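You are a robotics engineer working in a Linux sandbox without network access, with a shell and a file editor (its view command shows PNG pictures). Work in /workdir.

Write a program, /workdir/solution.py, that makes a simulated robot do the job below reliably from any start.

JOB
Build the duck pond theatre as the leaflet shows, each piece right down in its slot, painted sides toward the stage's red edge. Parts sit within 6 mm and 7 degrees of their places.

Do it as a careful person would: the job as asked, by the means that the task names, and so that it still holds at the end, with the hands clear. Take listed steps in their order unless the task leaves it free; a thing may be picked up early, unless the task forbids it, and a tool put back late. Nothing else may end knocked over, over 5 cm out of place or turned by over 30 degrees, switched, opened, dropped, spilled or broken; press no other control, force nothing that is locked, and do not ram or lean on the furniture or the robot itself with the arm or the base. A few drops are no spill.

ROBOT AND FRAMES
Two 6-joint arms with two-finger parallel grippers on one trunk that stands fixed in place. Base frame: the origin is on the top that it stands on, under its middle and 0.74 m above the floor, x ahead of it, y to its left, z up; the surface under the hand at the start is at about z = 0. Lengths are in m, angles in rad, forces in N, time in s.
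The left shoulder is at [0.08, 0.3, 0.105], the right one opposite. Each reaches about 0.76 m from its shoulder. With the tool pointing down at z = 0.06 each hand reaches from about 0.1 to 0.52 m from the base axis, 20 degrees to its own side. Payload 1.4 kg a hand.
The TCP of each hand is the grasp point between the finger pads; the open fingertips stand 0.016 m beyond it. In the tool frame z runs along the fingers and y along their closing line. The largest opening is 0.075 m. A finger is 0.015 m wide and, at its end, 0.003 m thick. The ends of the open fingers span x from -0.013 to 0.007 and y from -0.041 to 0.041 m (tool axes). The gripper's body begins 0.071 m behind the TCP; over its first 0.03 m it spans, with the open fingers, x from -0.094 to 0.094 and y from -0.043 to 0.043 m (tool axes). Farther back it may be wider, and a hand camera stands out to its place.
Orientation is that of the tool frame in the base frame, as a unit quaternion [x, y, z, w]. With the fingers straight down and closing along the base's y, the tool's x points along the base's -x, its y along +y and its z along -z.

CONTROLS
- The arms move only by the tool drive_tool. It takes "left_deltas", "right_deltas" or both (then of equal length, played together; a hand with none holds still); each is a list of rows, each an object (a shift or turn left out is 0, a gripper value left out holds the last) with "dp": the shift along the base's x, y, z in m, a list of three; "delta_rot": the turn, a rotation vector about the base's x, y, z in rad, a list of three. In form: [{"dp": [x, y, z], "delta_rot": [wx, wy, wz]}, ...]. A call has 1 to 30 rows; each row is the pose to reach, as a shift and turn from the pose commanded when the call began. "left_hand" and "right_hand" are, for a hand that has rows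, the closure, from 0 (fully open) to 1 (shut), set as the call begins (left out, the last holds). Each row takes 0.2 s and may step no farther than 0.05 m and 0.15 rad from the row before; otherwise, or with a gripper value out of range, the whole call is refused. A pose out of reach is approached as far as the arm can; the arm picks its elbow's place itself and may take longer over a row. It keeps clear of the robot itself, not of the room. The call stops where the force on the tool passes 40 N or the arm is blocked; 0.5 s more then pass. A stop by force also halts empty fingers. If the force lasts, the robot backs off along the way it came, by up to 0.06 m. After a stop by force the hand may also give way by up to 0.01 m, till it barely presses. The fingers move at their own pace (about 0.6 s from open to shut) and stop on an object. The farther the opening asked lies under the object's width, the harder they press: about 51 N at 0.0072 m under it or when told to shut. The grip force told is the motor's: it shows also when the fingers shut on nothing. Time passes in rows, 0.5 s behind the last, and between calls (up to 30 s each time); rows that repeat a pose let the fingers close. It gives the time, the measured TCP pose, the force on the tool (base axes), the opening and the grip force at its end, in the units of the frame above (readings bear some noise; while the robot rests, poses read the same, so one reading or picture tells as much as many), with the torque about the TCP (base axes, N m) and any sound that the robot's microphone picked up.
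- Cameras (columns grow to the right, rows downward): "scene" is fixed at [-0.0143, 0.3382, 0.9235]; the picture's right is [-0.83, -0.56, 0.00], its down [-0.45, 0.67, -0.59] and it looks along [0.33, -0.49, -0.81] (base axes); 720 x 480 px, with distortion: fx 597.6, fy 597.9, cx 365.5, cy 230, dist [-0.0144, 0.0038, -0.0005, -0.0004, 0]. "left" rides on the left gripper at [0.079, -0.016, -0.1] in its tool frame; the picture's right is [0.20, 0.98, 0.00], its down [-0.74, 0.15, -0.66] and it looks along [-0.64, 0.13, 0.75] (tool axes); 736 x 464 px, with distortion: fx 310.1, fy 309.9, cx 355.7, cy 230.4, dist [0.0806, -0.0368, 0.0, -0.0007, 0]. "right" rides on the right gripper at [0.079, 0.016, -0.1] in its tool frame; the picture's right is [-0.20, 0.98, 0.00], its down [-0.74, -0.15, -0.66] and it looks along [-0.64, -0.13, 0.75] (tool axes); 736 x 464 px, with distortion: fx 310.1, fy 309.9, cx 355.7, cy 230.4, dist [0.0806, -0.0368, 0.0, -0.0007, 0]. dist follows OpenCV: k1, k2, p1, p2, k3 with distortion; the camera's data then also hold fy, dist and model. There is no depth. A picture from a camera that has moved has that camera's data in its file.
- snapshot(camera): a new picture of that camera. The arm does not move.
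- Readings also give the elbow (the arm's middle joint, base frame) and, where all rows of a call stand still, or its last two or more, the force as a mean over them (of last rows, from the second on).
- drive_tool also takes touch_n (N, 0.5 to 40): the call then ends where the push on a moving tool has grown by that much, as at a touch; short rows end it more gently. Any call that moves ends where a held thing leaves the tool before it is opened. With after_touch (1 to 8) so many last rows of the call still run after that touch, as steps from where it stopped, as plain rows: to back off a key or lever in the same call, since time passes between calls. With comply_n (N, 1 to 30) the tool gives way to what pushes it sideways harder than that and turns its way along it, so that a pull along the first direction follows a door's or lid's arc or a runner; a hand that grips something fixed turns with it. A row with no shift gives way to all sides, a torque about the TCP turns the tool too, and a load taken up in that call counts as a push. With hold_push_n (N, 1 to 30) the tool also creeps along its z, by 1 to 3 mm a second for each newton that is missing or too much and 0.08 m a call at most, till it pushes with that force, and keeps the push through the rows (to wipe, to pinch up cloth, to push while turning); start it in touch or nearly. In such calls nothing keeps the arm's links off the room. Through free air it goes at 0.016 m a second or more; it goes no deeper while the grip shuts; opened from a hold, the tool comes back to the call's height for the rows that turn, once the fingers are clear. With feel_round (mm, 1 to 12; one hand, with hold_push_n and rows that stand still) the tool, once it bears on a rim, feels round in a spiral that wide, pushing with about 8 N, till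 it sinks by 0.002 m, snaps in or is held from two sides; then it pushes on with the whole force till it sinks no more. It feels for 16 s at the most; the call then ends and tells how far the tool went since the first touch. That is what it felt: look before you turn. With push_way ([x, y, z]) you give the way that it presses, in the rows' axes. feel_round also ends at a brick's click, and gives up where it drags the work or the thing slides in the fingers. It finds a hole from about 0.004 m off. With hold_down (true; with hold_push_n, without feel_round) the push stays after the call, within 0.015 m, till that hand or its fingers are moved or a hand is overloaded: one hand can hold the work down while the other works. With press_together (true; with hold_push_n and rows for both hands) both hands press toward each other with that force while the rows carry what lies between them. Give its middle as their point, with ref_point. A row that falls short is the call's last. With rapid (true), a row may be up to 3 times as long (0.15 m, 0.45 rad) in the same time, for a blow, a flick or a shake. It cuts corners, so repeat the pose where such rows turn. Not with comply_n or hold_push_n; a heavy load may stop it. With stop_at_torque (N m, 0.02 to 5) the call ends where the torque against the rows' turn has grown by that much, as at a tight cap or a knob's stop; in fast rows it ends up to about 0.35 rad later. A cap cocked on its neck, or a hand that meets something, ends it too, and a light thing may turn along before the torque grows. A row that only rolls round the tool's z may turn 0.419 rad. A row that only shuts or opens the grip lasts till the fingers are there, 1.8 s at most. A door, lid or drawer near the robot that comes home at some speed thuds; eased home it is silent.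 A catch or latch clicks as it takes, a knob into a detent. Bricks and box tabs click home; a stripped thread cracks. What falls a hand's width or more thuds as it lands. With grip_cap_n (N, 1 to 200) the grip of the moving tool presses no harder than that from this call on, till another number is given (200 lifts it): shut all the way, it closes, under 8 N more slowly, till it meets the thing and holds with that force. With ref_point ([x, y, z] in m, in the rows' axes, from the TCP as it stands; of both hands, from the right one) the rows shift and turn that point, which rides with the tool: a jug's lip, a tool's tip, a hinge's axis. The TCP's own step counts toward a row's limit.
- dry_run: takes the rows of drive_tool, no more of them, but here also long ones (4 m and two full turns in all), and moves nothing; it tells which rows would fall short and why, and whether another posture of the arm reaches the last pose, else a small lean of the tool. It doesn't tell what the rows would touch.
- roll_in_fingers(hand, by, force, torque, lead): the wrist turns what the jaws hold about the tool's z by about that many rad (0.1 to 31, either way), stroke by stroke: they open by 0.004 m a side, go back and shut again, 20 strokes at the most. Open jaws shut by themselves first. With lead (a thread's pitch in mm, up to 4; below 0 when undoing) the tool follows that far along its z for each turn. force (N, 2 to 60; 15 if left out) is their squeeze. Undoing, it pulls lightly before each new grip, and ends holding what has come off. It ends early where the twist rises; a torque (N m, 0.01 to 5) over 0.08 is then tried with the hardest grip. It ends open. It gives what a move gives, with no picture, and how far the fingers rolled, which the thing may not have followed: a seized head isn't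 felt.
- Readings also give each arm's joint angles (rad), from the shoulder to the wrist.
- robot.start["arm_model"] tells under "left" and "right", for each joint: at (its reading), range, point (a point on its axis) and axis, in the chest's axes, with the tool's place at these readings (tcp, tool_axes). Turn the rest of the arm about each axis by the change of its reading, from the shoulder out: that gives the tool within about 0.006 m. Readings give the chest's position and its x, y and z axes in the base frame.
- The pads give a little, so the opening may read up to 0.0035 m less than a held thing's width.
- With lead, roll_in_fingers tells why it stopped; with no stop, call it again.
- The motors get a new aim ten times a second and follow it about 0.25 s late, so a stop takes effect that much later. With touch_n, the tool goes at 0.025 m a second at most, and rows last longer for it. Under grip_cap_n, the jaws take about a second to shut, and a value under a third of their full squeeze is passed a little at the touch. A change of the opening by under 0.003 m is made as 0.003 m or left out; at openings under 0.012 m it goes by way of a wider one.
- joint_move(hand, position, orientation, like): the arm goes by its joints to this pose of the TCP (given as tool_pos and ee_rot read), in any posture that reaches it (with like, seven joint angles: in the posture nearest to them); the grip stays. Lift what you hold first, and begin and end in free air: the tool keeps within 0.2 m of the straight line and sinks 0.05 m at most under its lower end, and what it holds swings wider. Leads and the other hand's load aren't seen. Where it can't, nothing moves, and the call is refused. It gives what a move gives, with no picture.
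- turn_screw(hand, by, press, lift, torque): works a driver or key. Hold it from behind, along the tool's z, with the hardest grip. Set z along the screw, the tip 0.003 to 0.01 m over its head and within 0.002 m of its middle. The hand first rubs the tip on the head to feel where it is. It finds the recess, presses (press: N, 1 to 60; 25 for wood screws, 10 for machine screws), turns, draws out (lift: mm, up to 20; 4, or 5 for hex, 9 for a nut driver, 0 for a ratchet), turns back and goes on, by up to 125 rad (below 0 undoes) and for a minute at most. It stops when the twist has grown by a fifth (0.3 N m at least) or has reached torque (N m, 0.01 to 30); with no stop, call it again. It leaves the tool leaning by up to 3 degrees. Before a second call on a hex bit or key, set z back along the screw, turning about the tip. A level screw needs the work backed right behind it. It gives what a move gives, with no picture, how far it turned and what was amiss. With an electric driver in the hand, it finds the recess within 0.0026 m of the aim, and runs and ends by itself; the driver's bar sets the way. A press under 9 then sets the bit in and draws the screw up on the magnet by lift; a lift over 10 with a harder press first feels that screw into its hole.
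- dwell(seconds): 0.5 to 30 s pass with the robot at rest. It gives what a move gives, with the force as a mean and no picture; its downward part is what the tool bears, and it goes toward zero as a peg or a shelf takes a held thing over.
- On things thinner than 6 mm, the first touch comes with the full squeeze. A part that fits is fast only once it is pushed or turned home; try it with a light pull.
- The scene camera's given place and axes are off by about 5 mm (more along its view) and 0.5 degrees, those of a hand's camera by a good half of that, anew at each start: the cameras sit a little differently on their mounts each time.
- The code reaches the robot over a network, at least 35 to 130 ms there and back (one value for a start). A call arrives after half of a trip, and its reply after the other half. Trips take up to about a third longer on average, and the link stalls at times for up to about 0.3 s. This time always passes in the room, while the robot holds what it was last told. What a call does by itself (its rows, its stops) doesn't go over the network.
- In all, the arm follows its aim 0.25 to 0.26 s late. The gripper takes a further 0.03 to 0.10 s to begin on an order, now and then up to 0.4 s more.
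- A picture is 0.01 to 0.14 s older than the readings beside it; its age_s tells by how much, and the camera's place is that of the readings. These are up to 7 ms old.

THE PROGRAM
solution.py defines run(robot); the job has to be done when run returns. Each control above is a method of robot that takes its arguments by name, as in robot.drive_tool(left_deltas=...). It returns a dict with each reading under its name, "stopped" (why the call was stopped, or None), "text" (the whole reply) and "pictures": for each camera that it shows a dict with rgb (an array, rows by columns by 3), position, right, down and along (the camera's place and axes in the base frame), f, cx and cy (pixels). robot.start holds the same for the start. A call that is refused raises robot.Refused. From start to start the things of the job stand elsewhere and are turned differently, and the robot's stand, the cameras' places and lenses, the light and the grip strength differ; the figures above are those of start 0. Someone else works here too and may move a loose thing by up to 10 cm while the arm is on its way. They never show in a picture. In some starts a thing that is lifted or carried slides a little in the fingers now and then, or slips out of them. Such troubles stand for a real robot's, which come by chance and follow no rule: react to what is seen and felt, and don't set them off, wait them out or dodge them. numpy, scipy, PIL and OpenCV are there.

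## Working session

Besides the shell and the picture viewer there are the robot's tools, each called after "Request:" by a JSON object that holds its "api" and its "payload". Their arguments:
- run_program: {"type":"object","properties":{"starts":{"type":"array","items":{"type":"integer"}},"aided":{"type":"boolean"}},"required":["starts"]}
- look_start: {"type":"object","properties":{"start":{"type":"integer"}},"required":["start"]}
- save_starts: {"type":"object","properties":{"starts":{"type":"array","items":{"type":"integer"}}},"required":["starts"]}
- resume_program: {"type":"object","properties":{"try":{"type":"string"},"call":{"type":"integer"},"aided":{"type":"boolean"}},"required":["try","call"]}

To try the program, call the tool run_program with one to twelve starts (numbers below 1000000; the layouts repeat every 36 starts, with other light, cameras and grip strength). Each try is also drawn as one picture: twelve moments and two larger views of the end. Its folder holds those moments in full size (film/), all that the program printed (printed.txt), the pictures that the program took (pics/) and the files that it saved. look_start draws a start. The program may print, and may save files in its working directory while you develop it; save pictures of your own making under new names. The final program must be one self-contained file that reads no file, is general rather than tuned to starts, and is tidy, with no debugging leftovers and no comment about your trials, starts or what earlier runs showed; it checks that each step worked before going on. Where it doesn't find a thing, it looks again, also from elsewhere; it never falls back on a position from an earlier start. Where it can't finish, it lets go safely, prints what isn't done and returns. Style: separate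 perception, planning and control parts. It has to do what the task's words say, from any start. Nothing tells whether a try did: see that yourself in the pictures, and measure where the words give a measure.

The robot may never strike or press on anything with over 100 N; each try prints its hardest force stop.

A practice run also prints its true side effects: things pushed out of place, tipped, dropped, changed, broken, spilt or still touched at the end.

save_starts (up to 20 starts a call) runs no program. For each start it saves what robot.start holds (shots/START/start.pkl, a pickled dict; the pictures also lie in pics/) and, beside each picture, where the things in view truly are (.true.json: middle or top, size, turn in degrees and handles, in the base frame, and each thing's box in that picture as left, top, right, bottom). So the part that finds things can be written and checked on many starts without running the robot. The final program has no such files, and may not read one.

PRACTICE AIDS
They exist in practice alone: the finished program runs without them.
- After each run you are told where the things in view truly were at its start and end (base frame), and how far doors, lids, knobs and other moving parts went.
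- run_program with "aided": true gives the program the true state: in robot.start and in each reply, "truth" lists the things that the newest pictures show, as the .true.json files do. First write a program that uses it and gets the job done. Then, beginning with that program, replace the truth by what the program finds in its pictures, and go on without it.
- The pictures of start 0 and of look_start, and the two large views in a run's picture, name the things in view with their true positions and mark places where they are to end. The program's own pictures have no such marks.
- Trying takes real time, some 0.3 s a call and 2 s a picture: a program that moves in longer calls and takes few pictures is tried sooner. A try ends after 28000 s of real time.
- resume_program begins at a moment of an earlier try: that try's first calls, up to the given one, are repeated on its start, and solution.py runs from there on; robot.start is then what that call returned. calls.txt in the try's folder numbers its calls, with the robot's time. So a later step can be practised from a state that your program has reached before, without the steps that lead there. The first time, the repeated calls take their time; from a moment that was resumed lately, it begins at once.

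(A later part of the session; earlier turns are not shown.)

```bash
cd /workdir && cat src/p9_job.py
```

```text
# ======================================================================================
# The job
# ======================================================================================


class Builder:
    PARKED = np.array([-0.75, -0.35, 1.45, 1.1, 1.57, 0.0])
    MOST_STEPS = 24
    ROUGHLY = np.diag([1, 1, 0.5, 0.05, 0.05, 0.05])
    FEELERS = np.array([(0, 0), (0, 0), (1, 0), (-1, 0), (0, 1.3), (0, -1.3)]) * MM
    # For the left hand, and mirrored for the right: at which spot of the board, from which side, from how far.
    FIRST_LOOKS = (((0.03, 0.12), (-0.3, 0.2), 0.33), ((0, 0), (0, 1), 0.25), ((0.03, 0.2), (-0.8, -0.3), 0.25))

    def __init__(self, robot):
        self.robot, self.world = robot, World()
        self.belief, self.eyes = self.world.belief, Eyes(robot, self.world)
        self.arms = {hand: Arm(robot, hand, self.belief) for hand in HANDS}
        self.rng, self.misses = np.random.default_rng(1), collections.Counter()

    # Moving about

    def space(self, hand, **options):
        held = self.world.held_by(hand)
        return Space(self.world, hand, self.arms[hand].gap, held, held and self.belief[held.name], **options)

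    def nearest_empty_hand(self, y):
        hands = [hand for hand in HANDS if not self.world.held_by(hand)]
        return min(hands, key=lambda hand: abs(self.belief.stand(hand)[1, 3] + CHAINS[hand].foot[1] - y))

    def go(self, hand, q):
        if q is None or np.isnan(q).any():
            raise Trouble("the %s arm does not reach" % hand)
        arm, space = self.arms[hand], self.space(hand)
        path = Router(space, self.belief.joints(hand), q, self.rng).route()
        if path is None:
            raise Trouble("no free path for the %s arm" % hand)
        arm.travel(space, path)
        if arm.adrift and space.clearance(q[None])[0] > 0.02:
            arm.anchor()

    def park(self, hand):
        if np.abs(self.belief.joints(hand) - self.PARKED).max() > 0.15:
            self.go(hand, self.PARKED)

    def withdraw(self, hand, space):
        """Draws open fingers off what is between them."""
        arm, space.LEAST_MARGIN = self.arms[hand], 0.01
        out = space.way_out(arm.tool)[0]
        arm.glide(shifted(arm.tool, -0.035 * arm.tool[:3, 2] if out is None else out))

    # Looking

    def look(self, camera, *pieces):
        """Looks again where the stage is not as it should be, for the arm may still have been swinging.
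        A hand sees what it holds edge on, so the other one is asked when that seems to have slid."""
        board, stage, held = self.world.board, self.world.stage, self.world.held_by(camera)
        for _ in range(3):
            view = self.eyes.view(camera)
            sight = self.eyes.examine(view, *pieces)
            if held in view.jolts:
                self.belief.loosen(held.name, self.world.jolt(held))
                self.look(other(camera), *pieces)
            if sight.get(stage, sight.get(board, True)):
                return sight
            SAY("fixture missed", sight.get(board), sight.get(stage))
            self.belief.note(self.robot.dwell(seconds=0.5))
        if stage in sight:
            stage.lost = True
            raise Trouble("the stage is not where it was")
        return sight

    def watch(self, hand, points, facing, pieces=(), space=None, **options):
        """Moves a hand to where it sees the points, and looks."""
        self.go(hand, choose_view(self.world, space or self.space(hand), hand, points, facing, self.rng, **options))
        return self.look(hand, *pieces)

    def survey(self, hand, pieces, distance=0.24):
        """Looks at the theatre from one side to see how these pieces stand. Tells of each whether it was there."""
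        self.park(other(hand))
        points = np.vstack([piece.outline(40 // len(pieces) + 3) for piece in pieces])
        self.watch(hand, points, (-0.9, -CHAINS[hand].side, 1), distance=distance, room=0.03)
        view, sight = self.eyes.last_view, {}
        for piece in pieces:
            self.belief.renew(piece.name, World.IN_SLOT if piece.part.hangs else World.TIPPED)
        for piece in pieces:
            joined = self.world.bearers(piece) + self.world.riders(piece)
            sight[piece] = self.eyes.examine(view, piece, *joined).get(piece)
        SAY("survey", *["%s:%s/%.0f" % (p.name[:8], sight[p], 1000 * turn_vector(self.belief[p.name])[1]) for p in pieces])
        return sight

    def verify(self, piece):
        """Surveys a built-in piece closely from both sides; it is lost if it should show and does not."""
        sights = [self.survey(hand, [piece], 0.18)[piece] for hand in HANDS]
        piece.lost = False in sights and True not in sights

    def review(self, hand, pieces):
        for piece, seen in self.survey(hand, pieces).items():
            if seen is False:
                self.verify(piece)

    def locate(self, thing, views=()):
        """Finds a thing wherever it is: from above, then where it seems to be or last was, then all over the table,
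        till it is plain in two pictures of the hands' cameras and the last one has changed nothing."""
        patch = np.array(list(itertools.product((-0.07, 0, 0.07), (-0.1, 0, 0.1), [0.01])))
        table = itertools.product((0.14, -0.04, -0.2), (-0.25, 0, 0.25), [0])
        spots = itertools.cycle([thing.middle * (1, 1, 0), *table])
        views, size = collections.deque(views, 7), np.linalg.norm(thing.shape.high - thing.shape.low)
        if thing.lost and not views:
            for hand in HANDS:
                self.park(hand)
            views.append(self.eyes.view("scene"))
            self.eyes.examine(views[0])
        for side in np.resize((0.7, -0.7, 0), 14):
            before, plain = thing.outline(40), self.eyes.find(views, thing) if views else []
            SAY("locate", thing.name, len(views), len(plain), thing.middle * 1000, turn_vector(thing.pose) * 57.3)
            if sum(view.camera in HANDS for view in plain) >= 2 and np.abs(thing.outline(40) - before).max() < 0.004:
                return
            points = patch + next(spots) if thing.lost else thing.outline(40)
            hand = self.nearest_empty_hand(points[:, 1].mean() + 0.2 * side)
            self.park(other(hand))
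            distance = 0.26 if thing.lost else np.clip(size, 0.17, 0.26)
            self.watch(hand, points, (-0.7, side, 1), distance=distance, room=0.03)
            views.append(self.eyes.last_view)
        thing.lost = True
        raise Trouble("the %s is not to be found" % thing.name)

    def find_kit(self):
        """Finds the board and parks the arms. Where the fixed camera does not show it, the hands look from above."""
        found = self.eyes.find_board("scene")
        for hand, arm in self.arms.items():
            arm.anchor()
            self.eyes.calibrate_mount(hand)
            arm.glide(shifted(arm.tool, 0.03 * UP), 0.02)
            self.park(hand)
        for hand in HANDS:
            if not found:
                spots = self.world.stage.outline(20)
                self.go(hand, choose_view(self.world, self.space(hand), hand, spots, UP, self.rng, 0.36, 0.039))
                found = self.eyes.find_board(hand)
                self.park(hand)
        if not found:
            raise Trouble("the kit is not in sight")

    def prepare(self):
        """Finds the board and the leaflet, learns the errors of the arms and cameras, and finds what lies loose."""
        self.find_kit()
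        staged, views = self.look("scene").get(self.world.stage), [self.eyes.last_view]
        self.eyes.find(views, self.world.leaflet)
        if not staged:
            self.locate(self.world.stage)
        for hand, arm in self.arms.items():
            side = -CHAINS[hand].side
            for (x, y), (u, v), distance in self.FIRST_LOOKS:
                spots = np.array(list(itertools.product((-0.08, 0, 0.08), (-0.1, 0, 0.1), [0.03]))) + (x, side * y, 0)
                self.watch(hand, spots, (u, side * v, 1), distance=distance, room=0.039)
                views.append(self.eyes.last_view)
                if arm.gap > 0.05:
                    arm.grip(0.014, 5)
                    self.eyes.calibrate_mount(hand)
            self.park(hand)
        self.eyes.find(views, self.world.leaflet)
        SAY("leaflet", self.world.leaflet.lost, self.world.leaflet.pose[:3, 3] * 1000)
        for piece in filter(self.world.is_loose, self.world.pieces.values()):
            self.locate(piece, views)

    def feel(self, piece):
        """Makes sure by the gap between the fingers that the piece is still there."""
        hand = self.world.holder(piece)
        if self.arms[hand].gap < 0.0015:
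            self.world.suppose(piece, pose(piece.middle * (1, 1, 0), piece.rests[0]), 0.05)
            piece.lost = True
            raise Trouble("the %s has slipped out of the %s hand" % (piece.name, hand))

    def watch_held(self, piece, facing, heading):
        """Looks at a held piece with the other hand's camera; at its seat too, if it heads there by these angles."""
        hand = other(self.world.holder(piece))
        space, points = self.space(hand), self.world.landmarks(piece) if heading else piece.outline(40)
        for q in heading:
            space.beside(q)
        distance = max(0.15, 0.75 * np.ptp(points, axis=0).max())
        near = (piece, *self.world.bearers(piece))
        return self.watch(hand, points, piece.pose[:3, :3] @ facing, near, space, distance=distance).get(piece)

    def check_grip(self, piece, heading=()):
        """Finds how the piece sits in its hand now."""
        for slide, facing in ((0.006, (-1, 0, 0.5)), (0.012, (-1, 0, 1.2)), (0.015, (1, 0, 1))):
            self.feel(piece)
            self.belief.let_slip(piece.name, spread(slide, 0, slide, 0, 10 * slide, 0))
            seen = self.watch_held(piece, facing, heading)
            if seen or (slide > 0.01 and self.eyes.find_swung(self.eyes.last_view, piece)):
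                self.look(self.world.holder(piece), piece, *self.world.bearers(piece))
                return
        raise Trouble("the %s is not to be seen in the hand" % piece.name)

    def look_both(self, piece):
        """Tells whether the piece is where it is thought to be, or None if neither camera can tell.
        The camera of a hand that holds it has the worse view."""
        near = (piece, *self.world.bearers(piece))
        hands = sorted(HANDS, key=lambda hand: hand == self.world.holder(piece))
        sights = [self.look(hand, *near).get(piece) for hand in hands]
        return next((seen for seen in sights if seen is not None), None)

    # Taking

    def reach(self, piece, grasp):
        """Brings the open fingers round the piece; round the edges of a lying one, down to what it lies on.
        From so near a piece may match poorly, so one that was found again twice from afar is trusted."""
        hand, arm = grasp.hand, self.arms[grasp.hand]
        SAY("grasp", piece.name, grasp.hand, grasp.tool[:3, 2], carry(grasp.tool, PINCH) * 1000, grasp.width)
        if abs(arm.gap - grasp.open_gap) > 0.0025:
            arm.grip(grasp.open_gap)
        space, planned = self.space(hand), piece.pose
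        space.LEAST_MARGIN = 0.02
        out = space.way_out(planned @ grasp.tool)[0]
        if out is None:
            raise Trouble("no way for the fingers to the %s" % piece.name)
        self.go(hand, space.solve(shifted(planned @ grasp.tool, out)))
        missing = self.look(hand, piece).get(piece) is False and self.misses[piece] < 2
        self.misses[piece] = self.misses[piece] + 1 if missing else 0
        if missing or np.linalg.norm(piece.pose[:3, 3] - planned[:3, 3]) > 0.012:
            piece.lost = missing and not self.world.holder(piece)
            raise Trouble("the %s is not where it was" % piece.name)
        weights = np.diag([0.5, 1, 0.5, 0.03, 0.03, 0.03]) @ np.kron(np.eye(2), arm.tool[:3, :3].T)
        arm.settle(shifted(grasp.aim(piece.pose, planned), out), weights, 0.002, 2)
        arm.glide(grasp.aim(piece.pose, planned))
        self.look(hand, piece)
        arm.settle(grasp.aim(piece.pose, planned), weights, 0.0012, 3)
        if not grasp.by_faces:
            arm.glide(shifted(arm.tool, -(self.space(hand, without=[piece]).depth(arm.tool) + 0.006) * UP), 0.002)

    def close_on(self, piece, grasp):
        arm = self.arms[grasp.hand]
        self.reach(piece, grasp)
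        arm.grip(0, 6 if grasp.by_faces else 9, 200 if grasp.by_faces else 20)
        SAY("shut", difference(arm.tool, piece.pose @ grasp.tool), arm.gap, grasp.width)
        if abs(arm.gap + 0.001 - grasp.width) > (0.003 if grasp.by_faces else 0.008) or arm.gap < 0.0015:
            raise Trouble("the fingers have missed the %s" % piece.name)

    def steady(self, piece):
        """Stands a piece that leans in its slot upright, between fingers that all but close."""
        grasp = choose_steadying(self.world, piece)
        if grasp is None:
            raise Trouble("no way to stand the %s upright" % piece.name)
        arm = self.arms[grasp.hand]
        self.park(other(grasp.hand))
        self.reach(piece, grasp)
        arm.grip(grasp.width + 0.002, 6)
        arm.grip(grasp.open_gap - 0.01)
        self.belief.reset(piece.name, World.TIPPED, piece.part.seat, "stage")
        self.withdraw(grasp.hand, self.space(grasp.hand))

    def shove(self, piece, grasp, shift):
        """Pushes a lying piece sideways with one of the open fingers."""
        arm, slack = self.arms[grasp.hand], 0.9 * Grasp.OPENING * unit(shift)
        self.park(other(grasp.hand))
        self.reach(piece, grasp)
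        arm.glide(shifted(arm.tool, shift + slack - 0.005 * UP), 0.002)
        SAY("shoved", difference(arm.tool, piece.pose @ grasp.tool), shift * 1000)
        self.world.suppose(piece, shifted(piece.pose, shift), 0.005)
        arm.glide(shifted(arm.tool, 0.03 * UP - slack))

    def drag(self, piece, grasp, shift):
        """Draws a lying piece along by its edges, and lets go."""
        arm = self.arms[grasp.hand]
        self.park(other(grasp.hand))
        self.close_on(piece, grasp)
        arm.glide(shifted(arm.tool, 0.002 * UP), 0.002)
        arm.glide(shifted(arm.tool, shift), 0.005)
        arm.grip(grasp.open_gap, 6)
        self.world.suppose(piece, shifted(piece.pose, shift), 0.005)
        self.withdraw(grasp.hand, self.space(grasp.hand))

    def take(self, piece, grasp):
        arm = self.arms[grasp.hand]
        self.park(other(grasp.hand))
        self.close_on(piece, grasp)
        self.belief.loosen(piece.name, World.IN_SLOT)
        self.belief.hand_over(piece.name, grasp.hand)
        lifted = shifted(arm.tool, (piece.part.gate + 0.008) * UP)
        arm.glide(lifted, 0.003)
        if arm.tool[2, 3] < lifted[2, 3] - 0.003:
            arm.glide(shifted(lifted, 0.002 * UP), 0.003)
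        self.belief.loosen("board", spread(0.0002, 0.0002, 0, 0, 0, 0.0005))
        self.belief.lay_flat(piece.name, *grasp.plane)
        if not grasp.by_faces:
            self.belief.let_slip(piece.name, spread(0.002, 0.001, 0.003, 0.06, 0.04, 0.06))
        self.belief.let_slip(piece.name, spread(0.002, 0, 0.002, 0, 0.02, 0))
        self.feel(piece)
        self.look(grasp.hand, piece)
        SAY("grip", difference(self.belief[piece.name], inverse(grasp.tool)))

    def pass_on(self, piece, grasp):
        giver = self.arms[other(grasp.hand)]
        self.park(grasp.hand)
        self.go(giver.hand, grasp.offer)
        self.check_grip(piece)
        self.close_on(piece, grasp)
        self.feel(piece)
        self.belief.hand_over(piece.name, grasp.hand)
        giver.grip(giver.gap + Grasp.OPENING + 0.001)
        self.belief.lay_flat(piece.name, *grasp.plane)
        self.withdraw(giver.hand, self.space(giver.hand))
        self.park(giver.hand)

    # Setting in

    def tool_for(self, piece, height, offset=0.0, seat=None):
        seat = self.world.goal(piece) if seat is None else seat
        return seat @ piece.part.way_in(height, offset) @ inverse(self.belief[piece.name])

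    def bring(self, piece):
        """Carries the piece to the roomiest height from which it can sink straight to its seat.
        Tells some joint angles on the way down."""
        hand, part = self.world.holder(piece), piece.part
        space, yielding = self.space(hand, alone=True), self.space(hand, alone=True).near_seat(piece)
        space.LEAST_MARGIN = yielding.LEAST_MARGIN = 0.02
        heights = part.gate + np.arange(0.006, 0.06, 0.004)
        q = space.solve(np.array([self.tool_for(piece, height, part.offset) for height in heights]))
        passable = np.minimum.accumulate(yielding.clearance(q)) > -0.002
        room = np.where(passable, np.minimum(space.clearance(q), 0.022), -1)
        self.park(other(hand))
        self.go(hand, q[np.argmax(room - 1e-4 * np.arange(len(q)))])
        return [angles for angles in (q[0], space.solve(self.tool_for(piece, 0))) if np.isfinite(angles).all()]

    def look_in_hand(self, piece, slip):
        """Looks with both cameras at a held piece that may have slid this far, and at what is to bear it."""
        self.feel(piece)
        self.belief.let_slip(piece.name, spread(np.array([1, 0.12, 1, 3, 10, 3]) * slip))
        for bearer in self.world.bearers(piece):
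            self.belief.loosen(bearer.name, World.TIPPED / 4 if piece.part.hangs else 400 * slip * World.IN_SLOT)
        return self.look_both(piece)

    def line_up(self, piece, feeler):
        """Sets the piece's tip on the arc that leads through its gate. Tells how far the shoulder has to turn."""
        arm, part = self.arms[self.world.holder(piece)], piece.part
        tip = pose((0, 0, -part.gate))
        for trims in range(9):
            point = self.belief[piece.name] @ tip
            rate = arm.rates(point)[:, 1]
            way = rate / -rate[2]
            entry = shifted(self.world.goal(piece) @ part.way_in(part.gate - 0.001, part.offset) @ tip, (*feeler, 0))
            aim = nudged(entry, -0.006 * way)
            miss = difference(arm.tool @ point, aim)
            weights = np.diag([1, 0.8, 0.25 if miss[2] < 0 else 0.1, max(0.02, 0.3 * part.span),
                               0.028 if part.lean[0] else 0.015, max(0.015, part.span)])
            weights[:, 2] += weights @ (way * (1, 1, 0, 1, 1, 1))
            if np.linalg.norm(weights @ miss) < 0.0006 + 0.00005 * trims or trims == 8:
                SAY("lined", miss, trims, way * MM ** 0)
                return max(miss[2] + 0.011, 0.005) / -rate[2]
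            arm.trim(aim, weights, point)
            self.look(arm.hand, piece, *self.world.bearers(piece))

    def pass_gate(self, piece, heading):
        """Lines the piece up over its gate and lets it plunge through. Where it catches, lifts it and aims anew,
        also with a look from the side."""
        arm, gate, offset = self.arms[self.world.holder(piece)], piece.part.gate, piece.part.offset
        for attempt, feeler in enumerate(self.FEELERS):
            arm.settle(self.tool_for(piece, gate + 0.006, offset), self.ROUGHLY, 0.004, 1)
            if attempt == 1:
                self.belief.let_slip(piece.name, spread(0.001, 0.0002, 0.001, 0.005, 0.01, 0.003))
                self.look(other(arm.hand), piece, *self.world.bearers(piece))
                self.watch_held(piece, (-1, CHAINS[arm.hand].side, 0.7), heading)
            if not self.look_in_hand(piece, 0.001):
                raise Trouble("the %s has moved in the fingers" % piece.name)
            arm.plunge(self.line_up(piece, feeler))
            SAY("plunged", self.world.offsets(piece).ravel(), attempt)
            if self.world.height(piece) > gate - 0.0035:
                arm.glide(self.tool_for(piece, gate - 0.007, offset), 0.003)
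                SAY("pushed", self.world.offsets(piece).ravel())
            self.belief.loosen("stage", World.BRUSHED)
            if self.world.height(piece) < gate - 0.0035:
                return
            arm.glide(shifted(arm.tool, 0.007 * UP), 0.003)
            for bearer in self.world.bearers(piece):
                doubt = World.TIPPED if piece.part.hangs else World.IN_SLOT
                self.belief.reset(bearer.name, doubt, bearer.part.seat, "stage")
        raise Trouble("the %s does not go in" % piece.name)

    def hook_on(self, piece):
        """Brings the piece's front up to its bearer, so that the hook passes behind that on the way down."""
        arm, ready = self.arms[self.world.holder(piece)], False
        for press in np.array([0.3, 0.3, 0.8, 0.5, 1.2, 0.5, 1.5, 0.5]) * MM:
            arm.glide(self.tool_for(piece, 0.0105 if ready else 0.018, press), 0.002)
            self.look_in_hand(piece, 0.0005)
            SAY("hook", ready, self.world.standoff(piece) * 1000, self.world.height(piece) * 1000, turn_vector(self.world.bearers(piece)[0].pose)[1])
            if self.world.standoff(piece) < -0.006:
                break
            if self.world.height(piece) < 0.0135:
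                return
            ready = self.world.standoff(piece) > -0.0011
        raise Trouble("the %s does not hook on" % piece.name)

    def sink_in_notch(self, piece):
        """Lets a hooked piece plunge into its notch. It is never lifted far, for its hook would draw the bearer out."""
        arm, lean = self.arms[self.world.holder(piece)], piece.part.lean[0]
        for attempt, feeler in enumerate(np.array([0, 0, 1, -1, 1.8, -1.8]) * MM):
            seat = pose(self.world.leaning(piece, lean)[:3, 3], self.world.goal(piece)[:3, :3])
            if attempt or np.linalg.norm((self.tool_for(piece, 0.0105, 0, seat) - arm.tool)[:3, 3]) > 0.004:
                arm.glide(self.tool_for(piece, 0.0105, 0, seat), 0.002)
            self.look_in_hand(piece, 0.0015)
            if self.world.standoff(piece) < -0.0045:
                raise Trouble("the %s's hook is not behind its bearer" % piece.name)
            for _ in range(3):
                point, offsets = self.belief[piece.name], self.world.offsets(piece).mean(0)
                rate = arm.rates(point)[:, 1]
                miss = offsets[1] - (offsets[2] - NOTCH_DEPTH * MM) * rate[1] / rate[2] - feeler
                SAY("notch", offsets * 1000, miss * 1000, turn_vector(piece.pose)[1], turn_vector(self.world.bearers(piece)[0].pose)[1])
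                if abs(miss) < 0.0005:
                    break
                arm.trim(shifted(arm.tool @ point, (0, -miss, 0)), np.diag([0.3, 1, 0.4, 0.02, 0.02, 0.01]), point)
                self.look(arm.hand, piece, *self.world.bearers(piece))
            arm.plunge(max(self.world.height(piece) + 0.001, 0.005) / -rate[2])
            SAY("plunged", self.world.offsets(piece).ravel(), attempt)
            if self.world.height(piece) < 0.0055:
                return

    def set_in(self, piece):
        hand, bearers = self.world.holder(piece), self.world.bearers(piece)
        arm = self.arms[hand]
        heading = self.bring(piece)
        self.check_grip(piece, heading)
        if not can_set_in(self.world, piece):
            return
        self.pass_gate(piece, heading)
        if piece.part.hangs:
            self.hook_on(piece)
            self.sink_in_notch(piece)
            upright = shifted(self.world.leaning(piece, 0.005), self.world.offsets(piece).mean(0) * (0, 1, 0))
            arm.glide(upright @ inverse(self.belief[piece.name]), 0.002)
            self.belief.reset(bearers[0].name, World.TIPPED, bearers[0].part.seat, "stage")
        else:
            arm.glide(self.tool_for(piece, 0), 0.003)
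        seen = self.look_in_hand(piece, 0.002)
        SAY("sunk", self.world.offsets(piece).ravel(), seen, turn_vector(piece.pose)[1])
        if piece.part.hangs:
            home = self.world.standoff(piece) > -0.0045
        else:
            home = self.world.is_seated(piece, piece.part.gate - 0.003)
        if seen is False or not home:
            raise Trouble("the %s is not down in its seat" % piece.name)
        self.belief.hand_over(piece.name, piece.part.carrier)
        arm.grip(thickness(piece) + Grasp.RELEASE)
        self.withdraw(hand, self.space(hand).near_seat(piece))
        self.belief.loosen("stage", World.BRUSHED)
        self.belief.loosen(piece.name, spread(0.001, 0.001, 0.003, 0.02, 0.03, 0.01))
        for bearer in bearers:
            self.belief.loosen(bearer.name, World.IN_SLOT)
        self.look_both(piece)
        SAY("left", self.world.offsets(piece).ravel(), turn_vector(piece.pose)[1])
        self.review(other(hand), self.world.touchy(piece))

    def put_down(self, piece):
        """Lays a piece that cannot be built in on the table."""
        hand = self.world.holder(piece)
        arm, space = self.arms[hand], self.space(hand)
        tool = choose_rest(space, self.rng)
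        self.go(hand, None if tool is None else space.solve(tool))
        arm.glide(shifted(tool, -0.022 * UP), 0.003)
        self.belief.hand_over(piece.name, None)
        arm.grip(arm.gap + 0.03, 6)
        self.withdraw(hand, self.space(hand))

    # The whole

    def come_clear(self):
        """After a step has failed: lifts what is held out of its slot and draws empty hands back."""
        for arm in self.arms.values():
            arm.back_off()
        for hand, arm in sorted(self.arms.items(), key=lambda item: bool(self.world.held_by(item[0]))):
            space = self.space(hand)
            space.LEAST_MARGIN = 0
            if self.world.held_by(hand):
                room = space.clearance(space.line(arm.tool, 0.04 * UP))
                arm.glide(shifted(arm.tool, 0.004 * np.argmax(np.minimum(room, 0.006)) * UP), 0.003)
            elif space.clearance(self.belief.joints(hand)[None])[0] < 0.006:
                arm.grip(arm.gap + 0.006)
                self.withdraw(hand, self.space(hand))

    def attempt(self, step, *arguments, tries=1):
        """Does a step, and comes clear each time that it fails or has no solution. Tells whether it worked."""
        for _ in range(tries):
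            try:
                step(*arguments)
                return True
            except (Trouble, self.robot.Refused, ValueError) as trouble:
                print("A step failed:", trouble)
                if step != self.come_clear:
                    self.attempt(self.come_clear, tries=2)
        return False

    def pick_up(self, piece):
        """Takes a piece. One that has to be taken by its edges may first be slid for a better hold."""
        grasp = choose_grasp(self.world, piece, self.rng)
        if self.world.is_loose(piece) and not (grasp and (grasp.by_faces or bites_well(self.world, piece, grasp))):
            if shove := choose_shove(self.world, piece, self.rng):
                return self.shove(piece, *shove)
        if grasp is None:
            raise Trouble("no way to grasp the %s" % piece.name)
        shift = None if grasp.by_faces else choose_drag(self.world, piece, grasp)
        return self.take(piece, grasp) if shift is None else self.drag(piece, grasp, shift)

    def change_hands(self, piece):
        """Where the other hand finds no way to take the piece, looks at it anew, and at last lays it down."""
        for _ in range(3):
            if grasp := choose_grasp(self.world, piece, self.rng):
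                return self.pass_on(piece, grasp)
            self.check_grip(piece)
        return self.put_down(piece)

    def advance(self, piece):
        """Does the next thing that the piece needs."""
        world = self.world
        if world.stage.lost:
            self.locate(world.stage)
        if world.holder(piece):
            self.feel(piece)
            return self.set_in(piece) if can_set_in(world, piece) else self.change_hands(piece)
        if world.is_built_in(piece):
            self.verify(piece)
        if piece.lost or world.is_loose(piece):
            self.locate(piece)
        if world.is_done(piece):
            return None
        if world.is_built_in(piece) and world.is_seated(piece):
            leaner = world.bearers(piece)[0] if piece.part.hangs else piece
            self.steady(leaner)
            return self.review(self.rng.choice(HANDS), world.touchy(leaner))
        return self.pick_up(piece)

    def inspect(self):
        for hand in HANDS:
            self.review(hand, list(filter(self.world.is_built_in, self.world.pieces.values())))

    def build(self):
        """Builds the pieces in, and mends what a last look from both sides finds amiss.
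        A held piece with which one step after another fails is laid down, to be found and taken afresh."""
        steps, failures = collections.Counter(), 0
        while unfinished := self.world.unfinished():
            piece = unfinished[0]
            steps[piece] += 1
            if steps[piece] > self.MOST_STEPS:
                return
            STEP(self, piece)
            stuck = failures % 6 == 5 and self.world.holder(piece)
            failures = 0 if self.attempt(self.put_down if stuck else self.advance, piece) else failures + 1
            if not self.world.unfinished():
                self.attempt(self.inspect, tries=2)

    def finish(self):
        for piece in filter(self.world.holder, self.world.pieces.values()):
            self.put_down(piece)
        for hand in HANDS:
            self.park(hand)


def run(robot):
    builder = Builder(robot)
    if builder.attempt(builder.prepare, tries=3):
        builder.build()
    builder.attempt(builder.finish, tries=3)
    unfinished = [piece.name for piece in builder.world.unfinished()]
    print("Not done: " + ", ".join(unfinished) if unfinished else "The theatre is built.")
```

```bash
cd /workdir && cat dev/pv.py && python3 dev/pv.py a 2 033.972021:-1,-2 033.972022:-1,-2 033.972030:-1,-2 && ls -d */ && cat src/p5_belief.py
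```

```text
import cv2,glob,numpy as np,sys
def grid(ims,c):
    while len(ims)%c: ims.append(ims[0]*0)
    return np.vstack([np.hstack(ims[i:i+c]) for i in range(0,len(ims),c)])
def rd(f):
    im=cv2.resize(cv2.imread(f),(736,464))
    if 'scene' not in f: im=np.ascontiguousarray(im[::-1,::-1])
    cv2.putText(im,f.split('/')[1][-6:]+' '+f.split('/')[-1],(5,20),0,0.6,(255,0,255),2); return im
out=sys.argv[1]; ims=[]
for a in sys.argv[3:]:
    d,ns=a.split(':'); fs=sorted(glob.glob(f'runs/{d.replace(".","_start")}/pics/*.png'),key=lambda f:int(f.split('/')[-1].split('_')[0]))
    for n in map(int,ns.split(',')): ims.append(rd(fs[n] if n<0 else [f for f in fs if int(f.split('/')[-1].split('_')[0])>=n][0]))
cv2.imwrite(f'pics/{out}.png',grid(ims,int(sys.argv[2])))
dev/
pics/
runs/
shots/
src/
start0/
# ======================================================================================
# Perception: what is known of the arms' errors and of where things are
# ======================================================================================


def read_joints(reply, hand):
    """The joint angles are told coarsely, so they are refined by the tool's pose. The third of seven is not a joint."""
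    chain, q = CHAINS[hand], np.delete(reply[hand + "_joint angles"], 2)
    tool = pose(reply[hand + "_tool_pos"], Rotation.from_quat(reply[hand + "_ee_rot"]).as_matrix())
    rates, noise = chain.rates(q), spread([0.17] * 3, [1] * 3)
    return q + rates.T @ np.linalg.solve(rates @ rates.T + noise, difference(tool, chain.tool(q)))


class Belief:
    """A Kalman filter over named blocks of six numbers: joint errors, or small steps from an anchoring pose."""
    DRIFT = np.array([0.0012, 0.0009, 0.0012, 0.002, 0.002, 0.003])
    FLEX, PLAY = (0, 0.0008, 0.0012, 0.007, 0.013, 0), (0.002, 0, 0, 0.001, 0.001, 0)

    def __init__(self):
        self.blocks, self.anchors, self.carriers = {}, {}, {}
        self.state, self.covariance = np.zeros(0), np.zeros((0, 0))
        self.readings, self.ways, self.gaps = {}, {hand: np.zeros(6) for hand in HANDS}, {}
        for hand, chain in CHAINS.items():
            self.reset((hand, "foot"), spread([0.004] * 3, [0.015] * 3), pose(chain.foot))
            self.reset((hand, "mount"), spread([0.0025] * 3, [0.0045] * 3), chain.mount)
            self.reset((hand, "zero"), spread(0.008, 0.01, 0.01, 0.03, 0.04, 0.04))
            self.reset((hand, "flex"), spread(0, 0.0004, 0.0005, 0.003, 0.005, 0), values=self.FLEX)
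            self.reset((hand, "play"), spread(0.001, 0, 0, 0.0015, 0.0015, 0.001), values=self.PLAY)
            self.reset((hand, "drift"), spread(self.DRIFT))

    def reset(self, name, covariance, anchor=None, carrier=None, values=0):
        if name not in self.blocks:
            self.blocks[name] = slice(len(self.state), len(self.state) + 6)
            self.state, self.covariance = np.pad(self.state, (0, 6)), np.pad(self.covariance, (0, 6))
        block = self.blocks[name]
        self.covariance[block] = self.covariance[:, block] = 0
        self.state[block], self.covariance[block, block] = values, covariance
        self.anchors[name], self.carriers[name] = anchor, carrier

    def loosen(self, name, covariance):
        self.covariance[self.blocks[name], self.blocks[name]] += covariance

    def renew(self, name, covariance):
        """Keeps a thing's pose, but with this doubt in place of what was learnt."""
        self.reset(name, covariance, self[name], self.carriers[name])

    def doubt(self, name):
        return self.covariance[self.blocks[name], self.blocks[name]]

    def __getitem__(self, name):
        values = self.state[self.blocks[name]]
        return values if self.anchors[name] is None else nudged(self.anchors[name], values)

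    def note(self, reply):
        for hand in HANDS:
            self.read(hand, read_joints(reply, hand), reply[hand + "_finger_gap"])

    def read(self, hand, joints, gap):
        """Takes in new readings; the part of the joints' errors that follows no rule fades as the arm moves."""
        moved = joints - self.readings.get(hand, joints)
        self.readings[hand], self.gaps[hand] = joints, gap
        self.ways[hand] = np.clip(self.ways[hand] + moved / 0.002, -1, 1)
        kept = np.exp(-np.linalg.norm(moved) / 0.6)
        block = self.blocks[hand, "drift"]
        self.state[block] *= kept
        self.covariance[block] *= kept
        self.covariance[:, block] *= kept
        self.loosen((hand, "drift"), spread(self.DRIFT) * (1 - kept ** 2))

    def shake(self, hand, ways, shaken):
        """Joints that have swung to and fro are anywhere in their play."""
        self.ways[hand] = ways
        self.loosen((hand, "drift"), spread(0.0008 * shaken))

    def joint_errors(self, hand, joints, ways):
        """True joint angles less those read, for joints that last moved the given ways."""
        load = CHAINS[hand].load(joints)
        slack = np.where(np.isin(np.arange(6), (0, 5)), -ways, np.tanh(load / 0.05))
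        return self[hand, "zero"] + self[hand, "drift"] + self[hand, "flex"] * load + self[hand, "play"] * slack

    def joints(self, hand):
        return self.readings[hand] + self.joint_errors(hand, self.readings[hand], self.ways[hand])

    def stand(self, hand):
        """The frame that an arm's chain is given in, in the board's frame."""
        return inverse(self["board"]) @ self[hand, "foot"] @ pose(-CHAINS[hand].foot)

    def tool(self, hand):
        return self.stand(hand) @ CHAINS[hand].tool(self.joints(hand))

    def frame(self, carrier):
        """The frame that a piece's pose is kept in: that of a hand, of another thing or else of the board."""
        return self.tool(carrier) if carrier in HANDS else self.where(carrier) if carrier else np.eye(4)

    def lineage(self, name):
        """The name, that of its carrier, that of the carrier's carrier, and so on."""
        return [name] + self.lineage(self.carriers.get(name)) if name else []

    def where(self, name):
        """The pose of a camera, the stage or a piece in the board's frame."""
        if name in HANDS:
            return self.tool(name) @ self[name, "mount"]
        if name == "scene":
            return inverse(self["board"]) @ self[name]
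        return self.frame(self.carriers[name]) @ self[name]

    def _rates(self, function, *names):
        """How a pose that depends on the board and on these hands and things changes with the state."""
        blocks = [block for key, block in self.blocks.items() if key == "board" or key in names or key[0] in names]
        here, rates = function(), np.zeros((6, len(self.state)))
        for index in np.r_[tuple(blocks)]:
            if self.covariance[index, index] > 0:
                self.state[index] += 1e-6
                rates[:, index] = difference(function(), here) / 1e-6
                self.state[index] -= 1e-6
        return rates

    def rates(self, names):
        return np.vstack([self._rates(lambda: self.where(name), *self.lineage(name)) for name in names])

    def absorb(self, rates, prior, steps, posterior):
        """Takes in a fit that began with the prior covariance and ended at these steps with the posterior one."""
        gain = self.covariance @ rates.T @ np.linalg.pinv(prior, rcond=1e-13, hermitian=True)
        self.state += gain @ steps
        self.covariance -= gain @ (prior - posterior) @ gain.T
        self.covariance = (self.covariance + self.covariance.T) / 2

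    def hand_over(self, name, carrier):
        """From now on the piece moves with this carrier."""
        def relative():
            return inverse(self.frame(carrier)) @ self.where(name)

        block, change = self.blocks[name], np.eye(len(self.state))
        change[block] = self._rates(relative, *self.lineage(name), *self.lineage(carrier))
        self.anchors[name], self.carriers[name], self.state[block] = relative(), carrier, 0
        self.covariance = change @ self.covariance @ change.T

    def lay_flat(self, name, point, normal):
        """A piece that hangs free in a hand has this plane of it midway between the pads."""
        grip, block = self[name], self.blocks[name]
        across, spot = grip[:3, :3] @ normal, carry(inverse(grip), PINCH)
        axes = turn(np.cross(across, (0, np.sign(across[1]), 0))) @ grip[:3, :3]
        spot -= (spot - point) @ normal * normal
        self.anchors[name], self.state[block] = pose(PINCH - axes @ spot, axes), 0
        bound = np.r_[block][[1, 3, 5]]
        self.covariance[bound] = self.covariance[:, bound] = 0
        self.let_slip(name, spread(0.0002, 0.0002, 0.0002, 0.006, 0.004, 0.006))

    def slip(self, name, covariance):
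        """The covariance of a held piece's step, given that about the pinch in the tool's axes."""
        return swung(covariance, self[name][:3, 3] - PINCH)

    def let_slip(self, name, covariance):
        self.loosen(name, self.slip(name, covariance))
```

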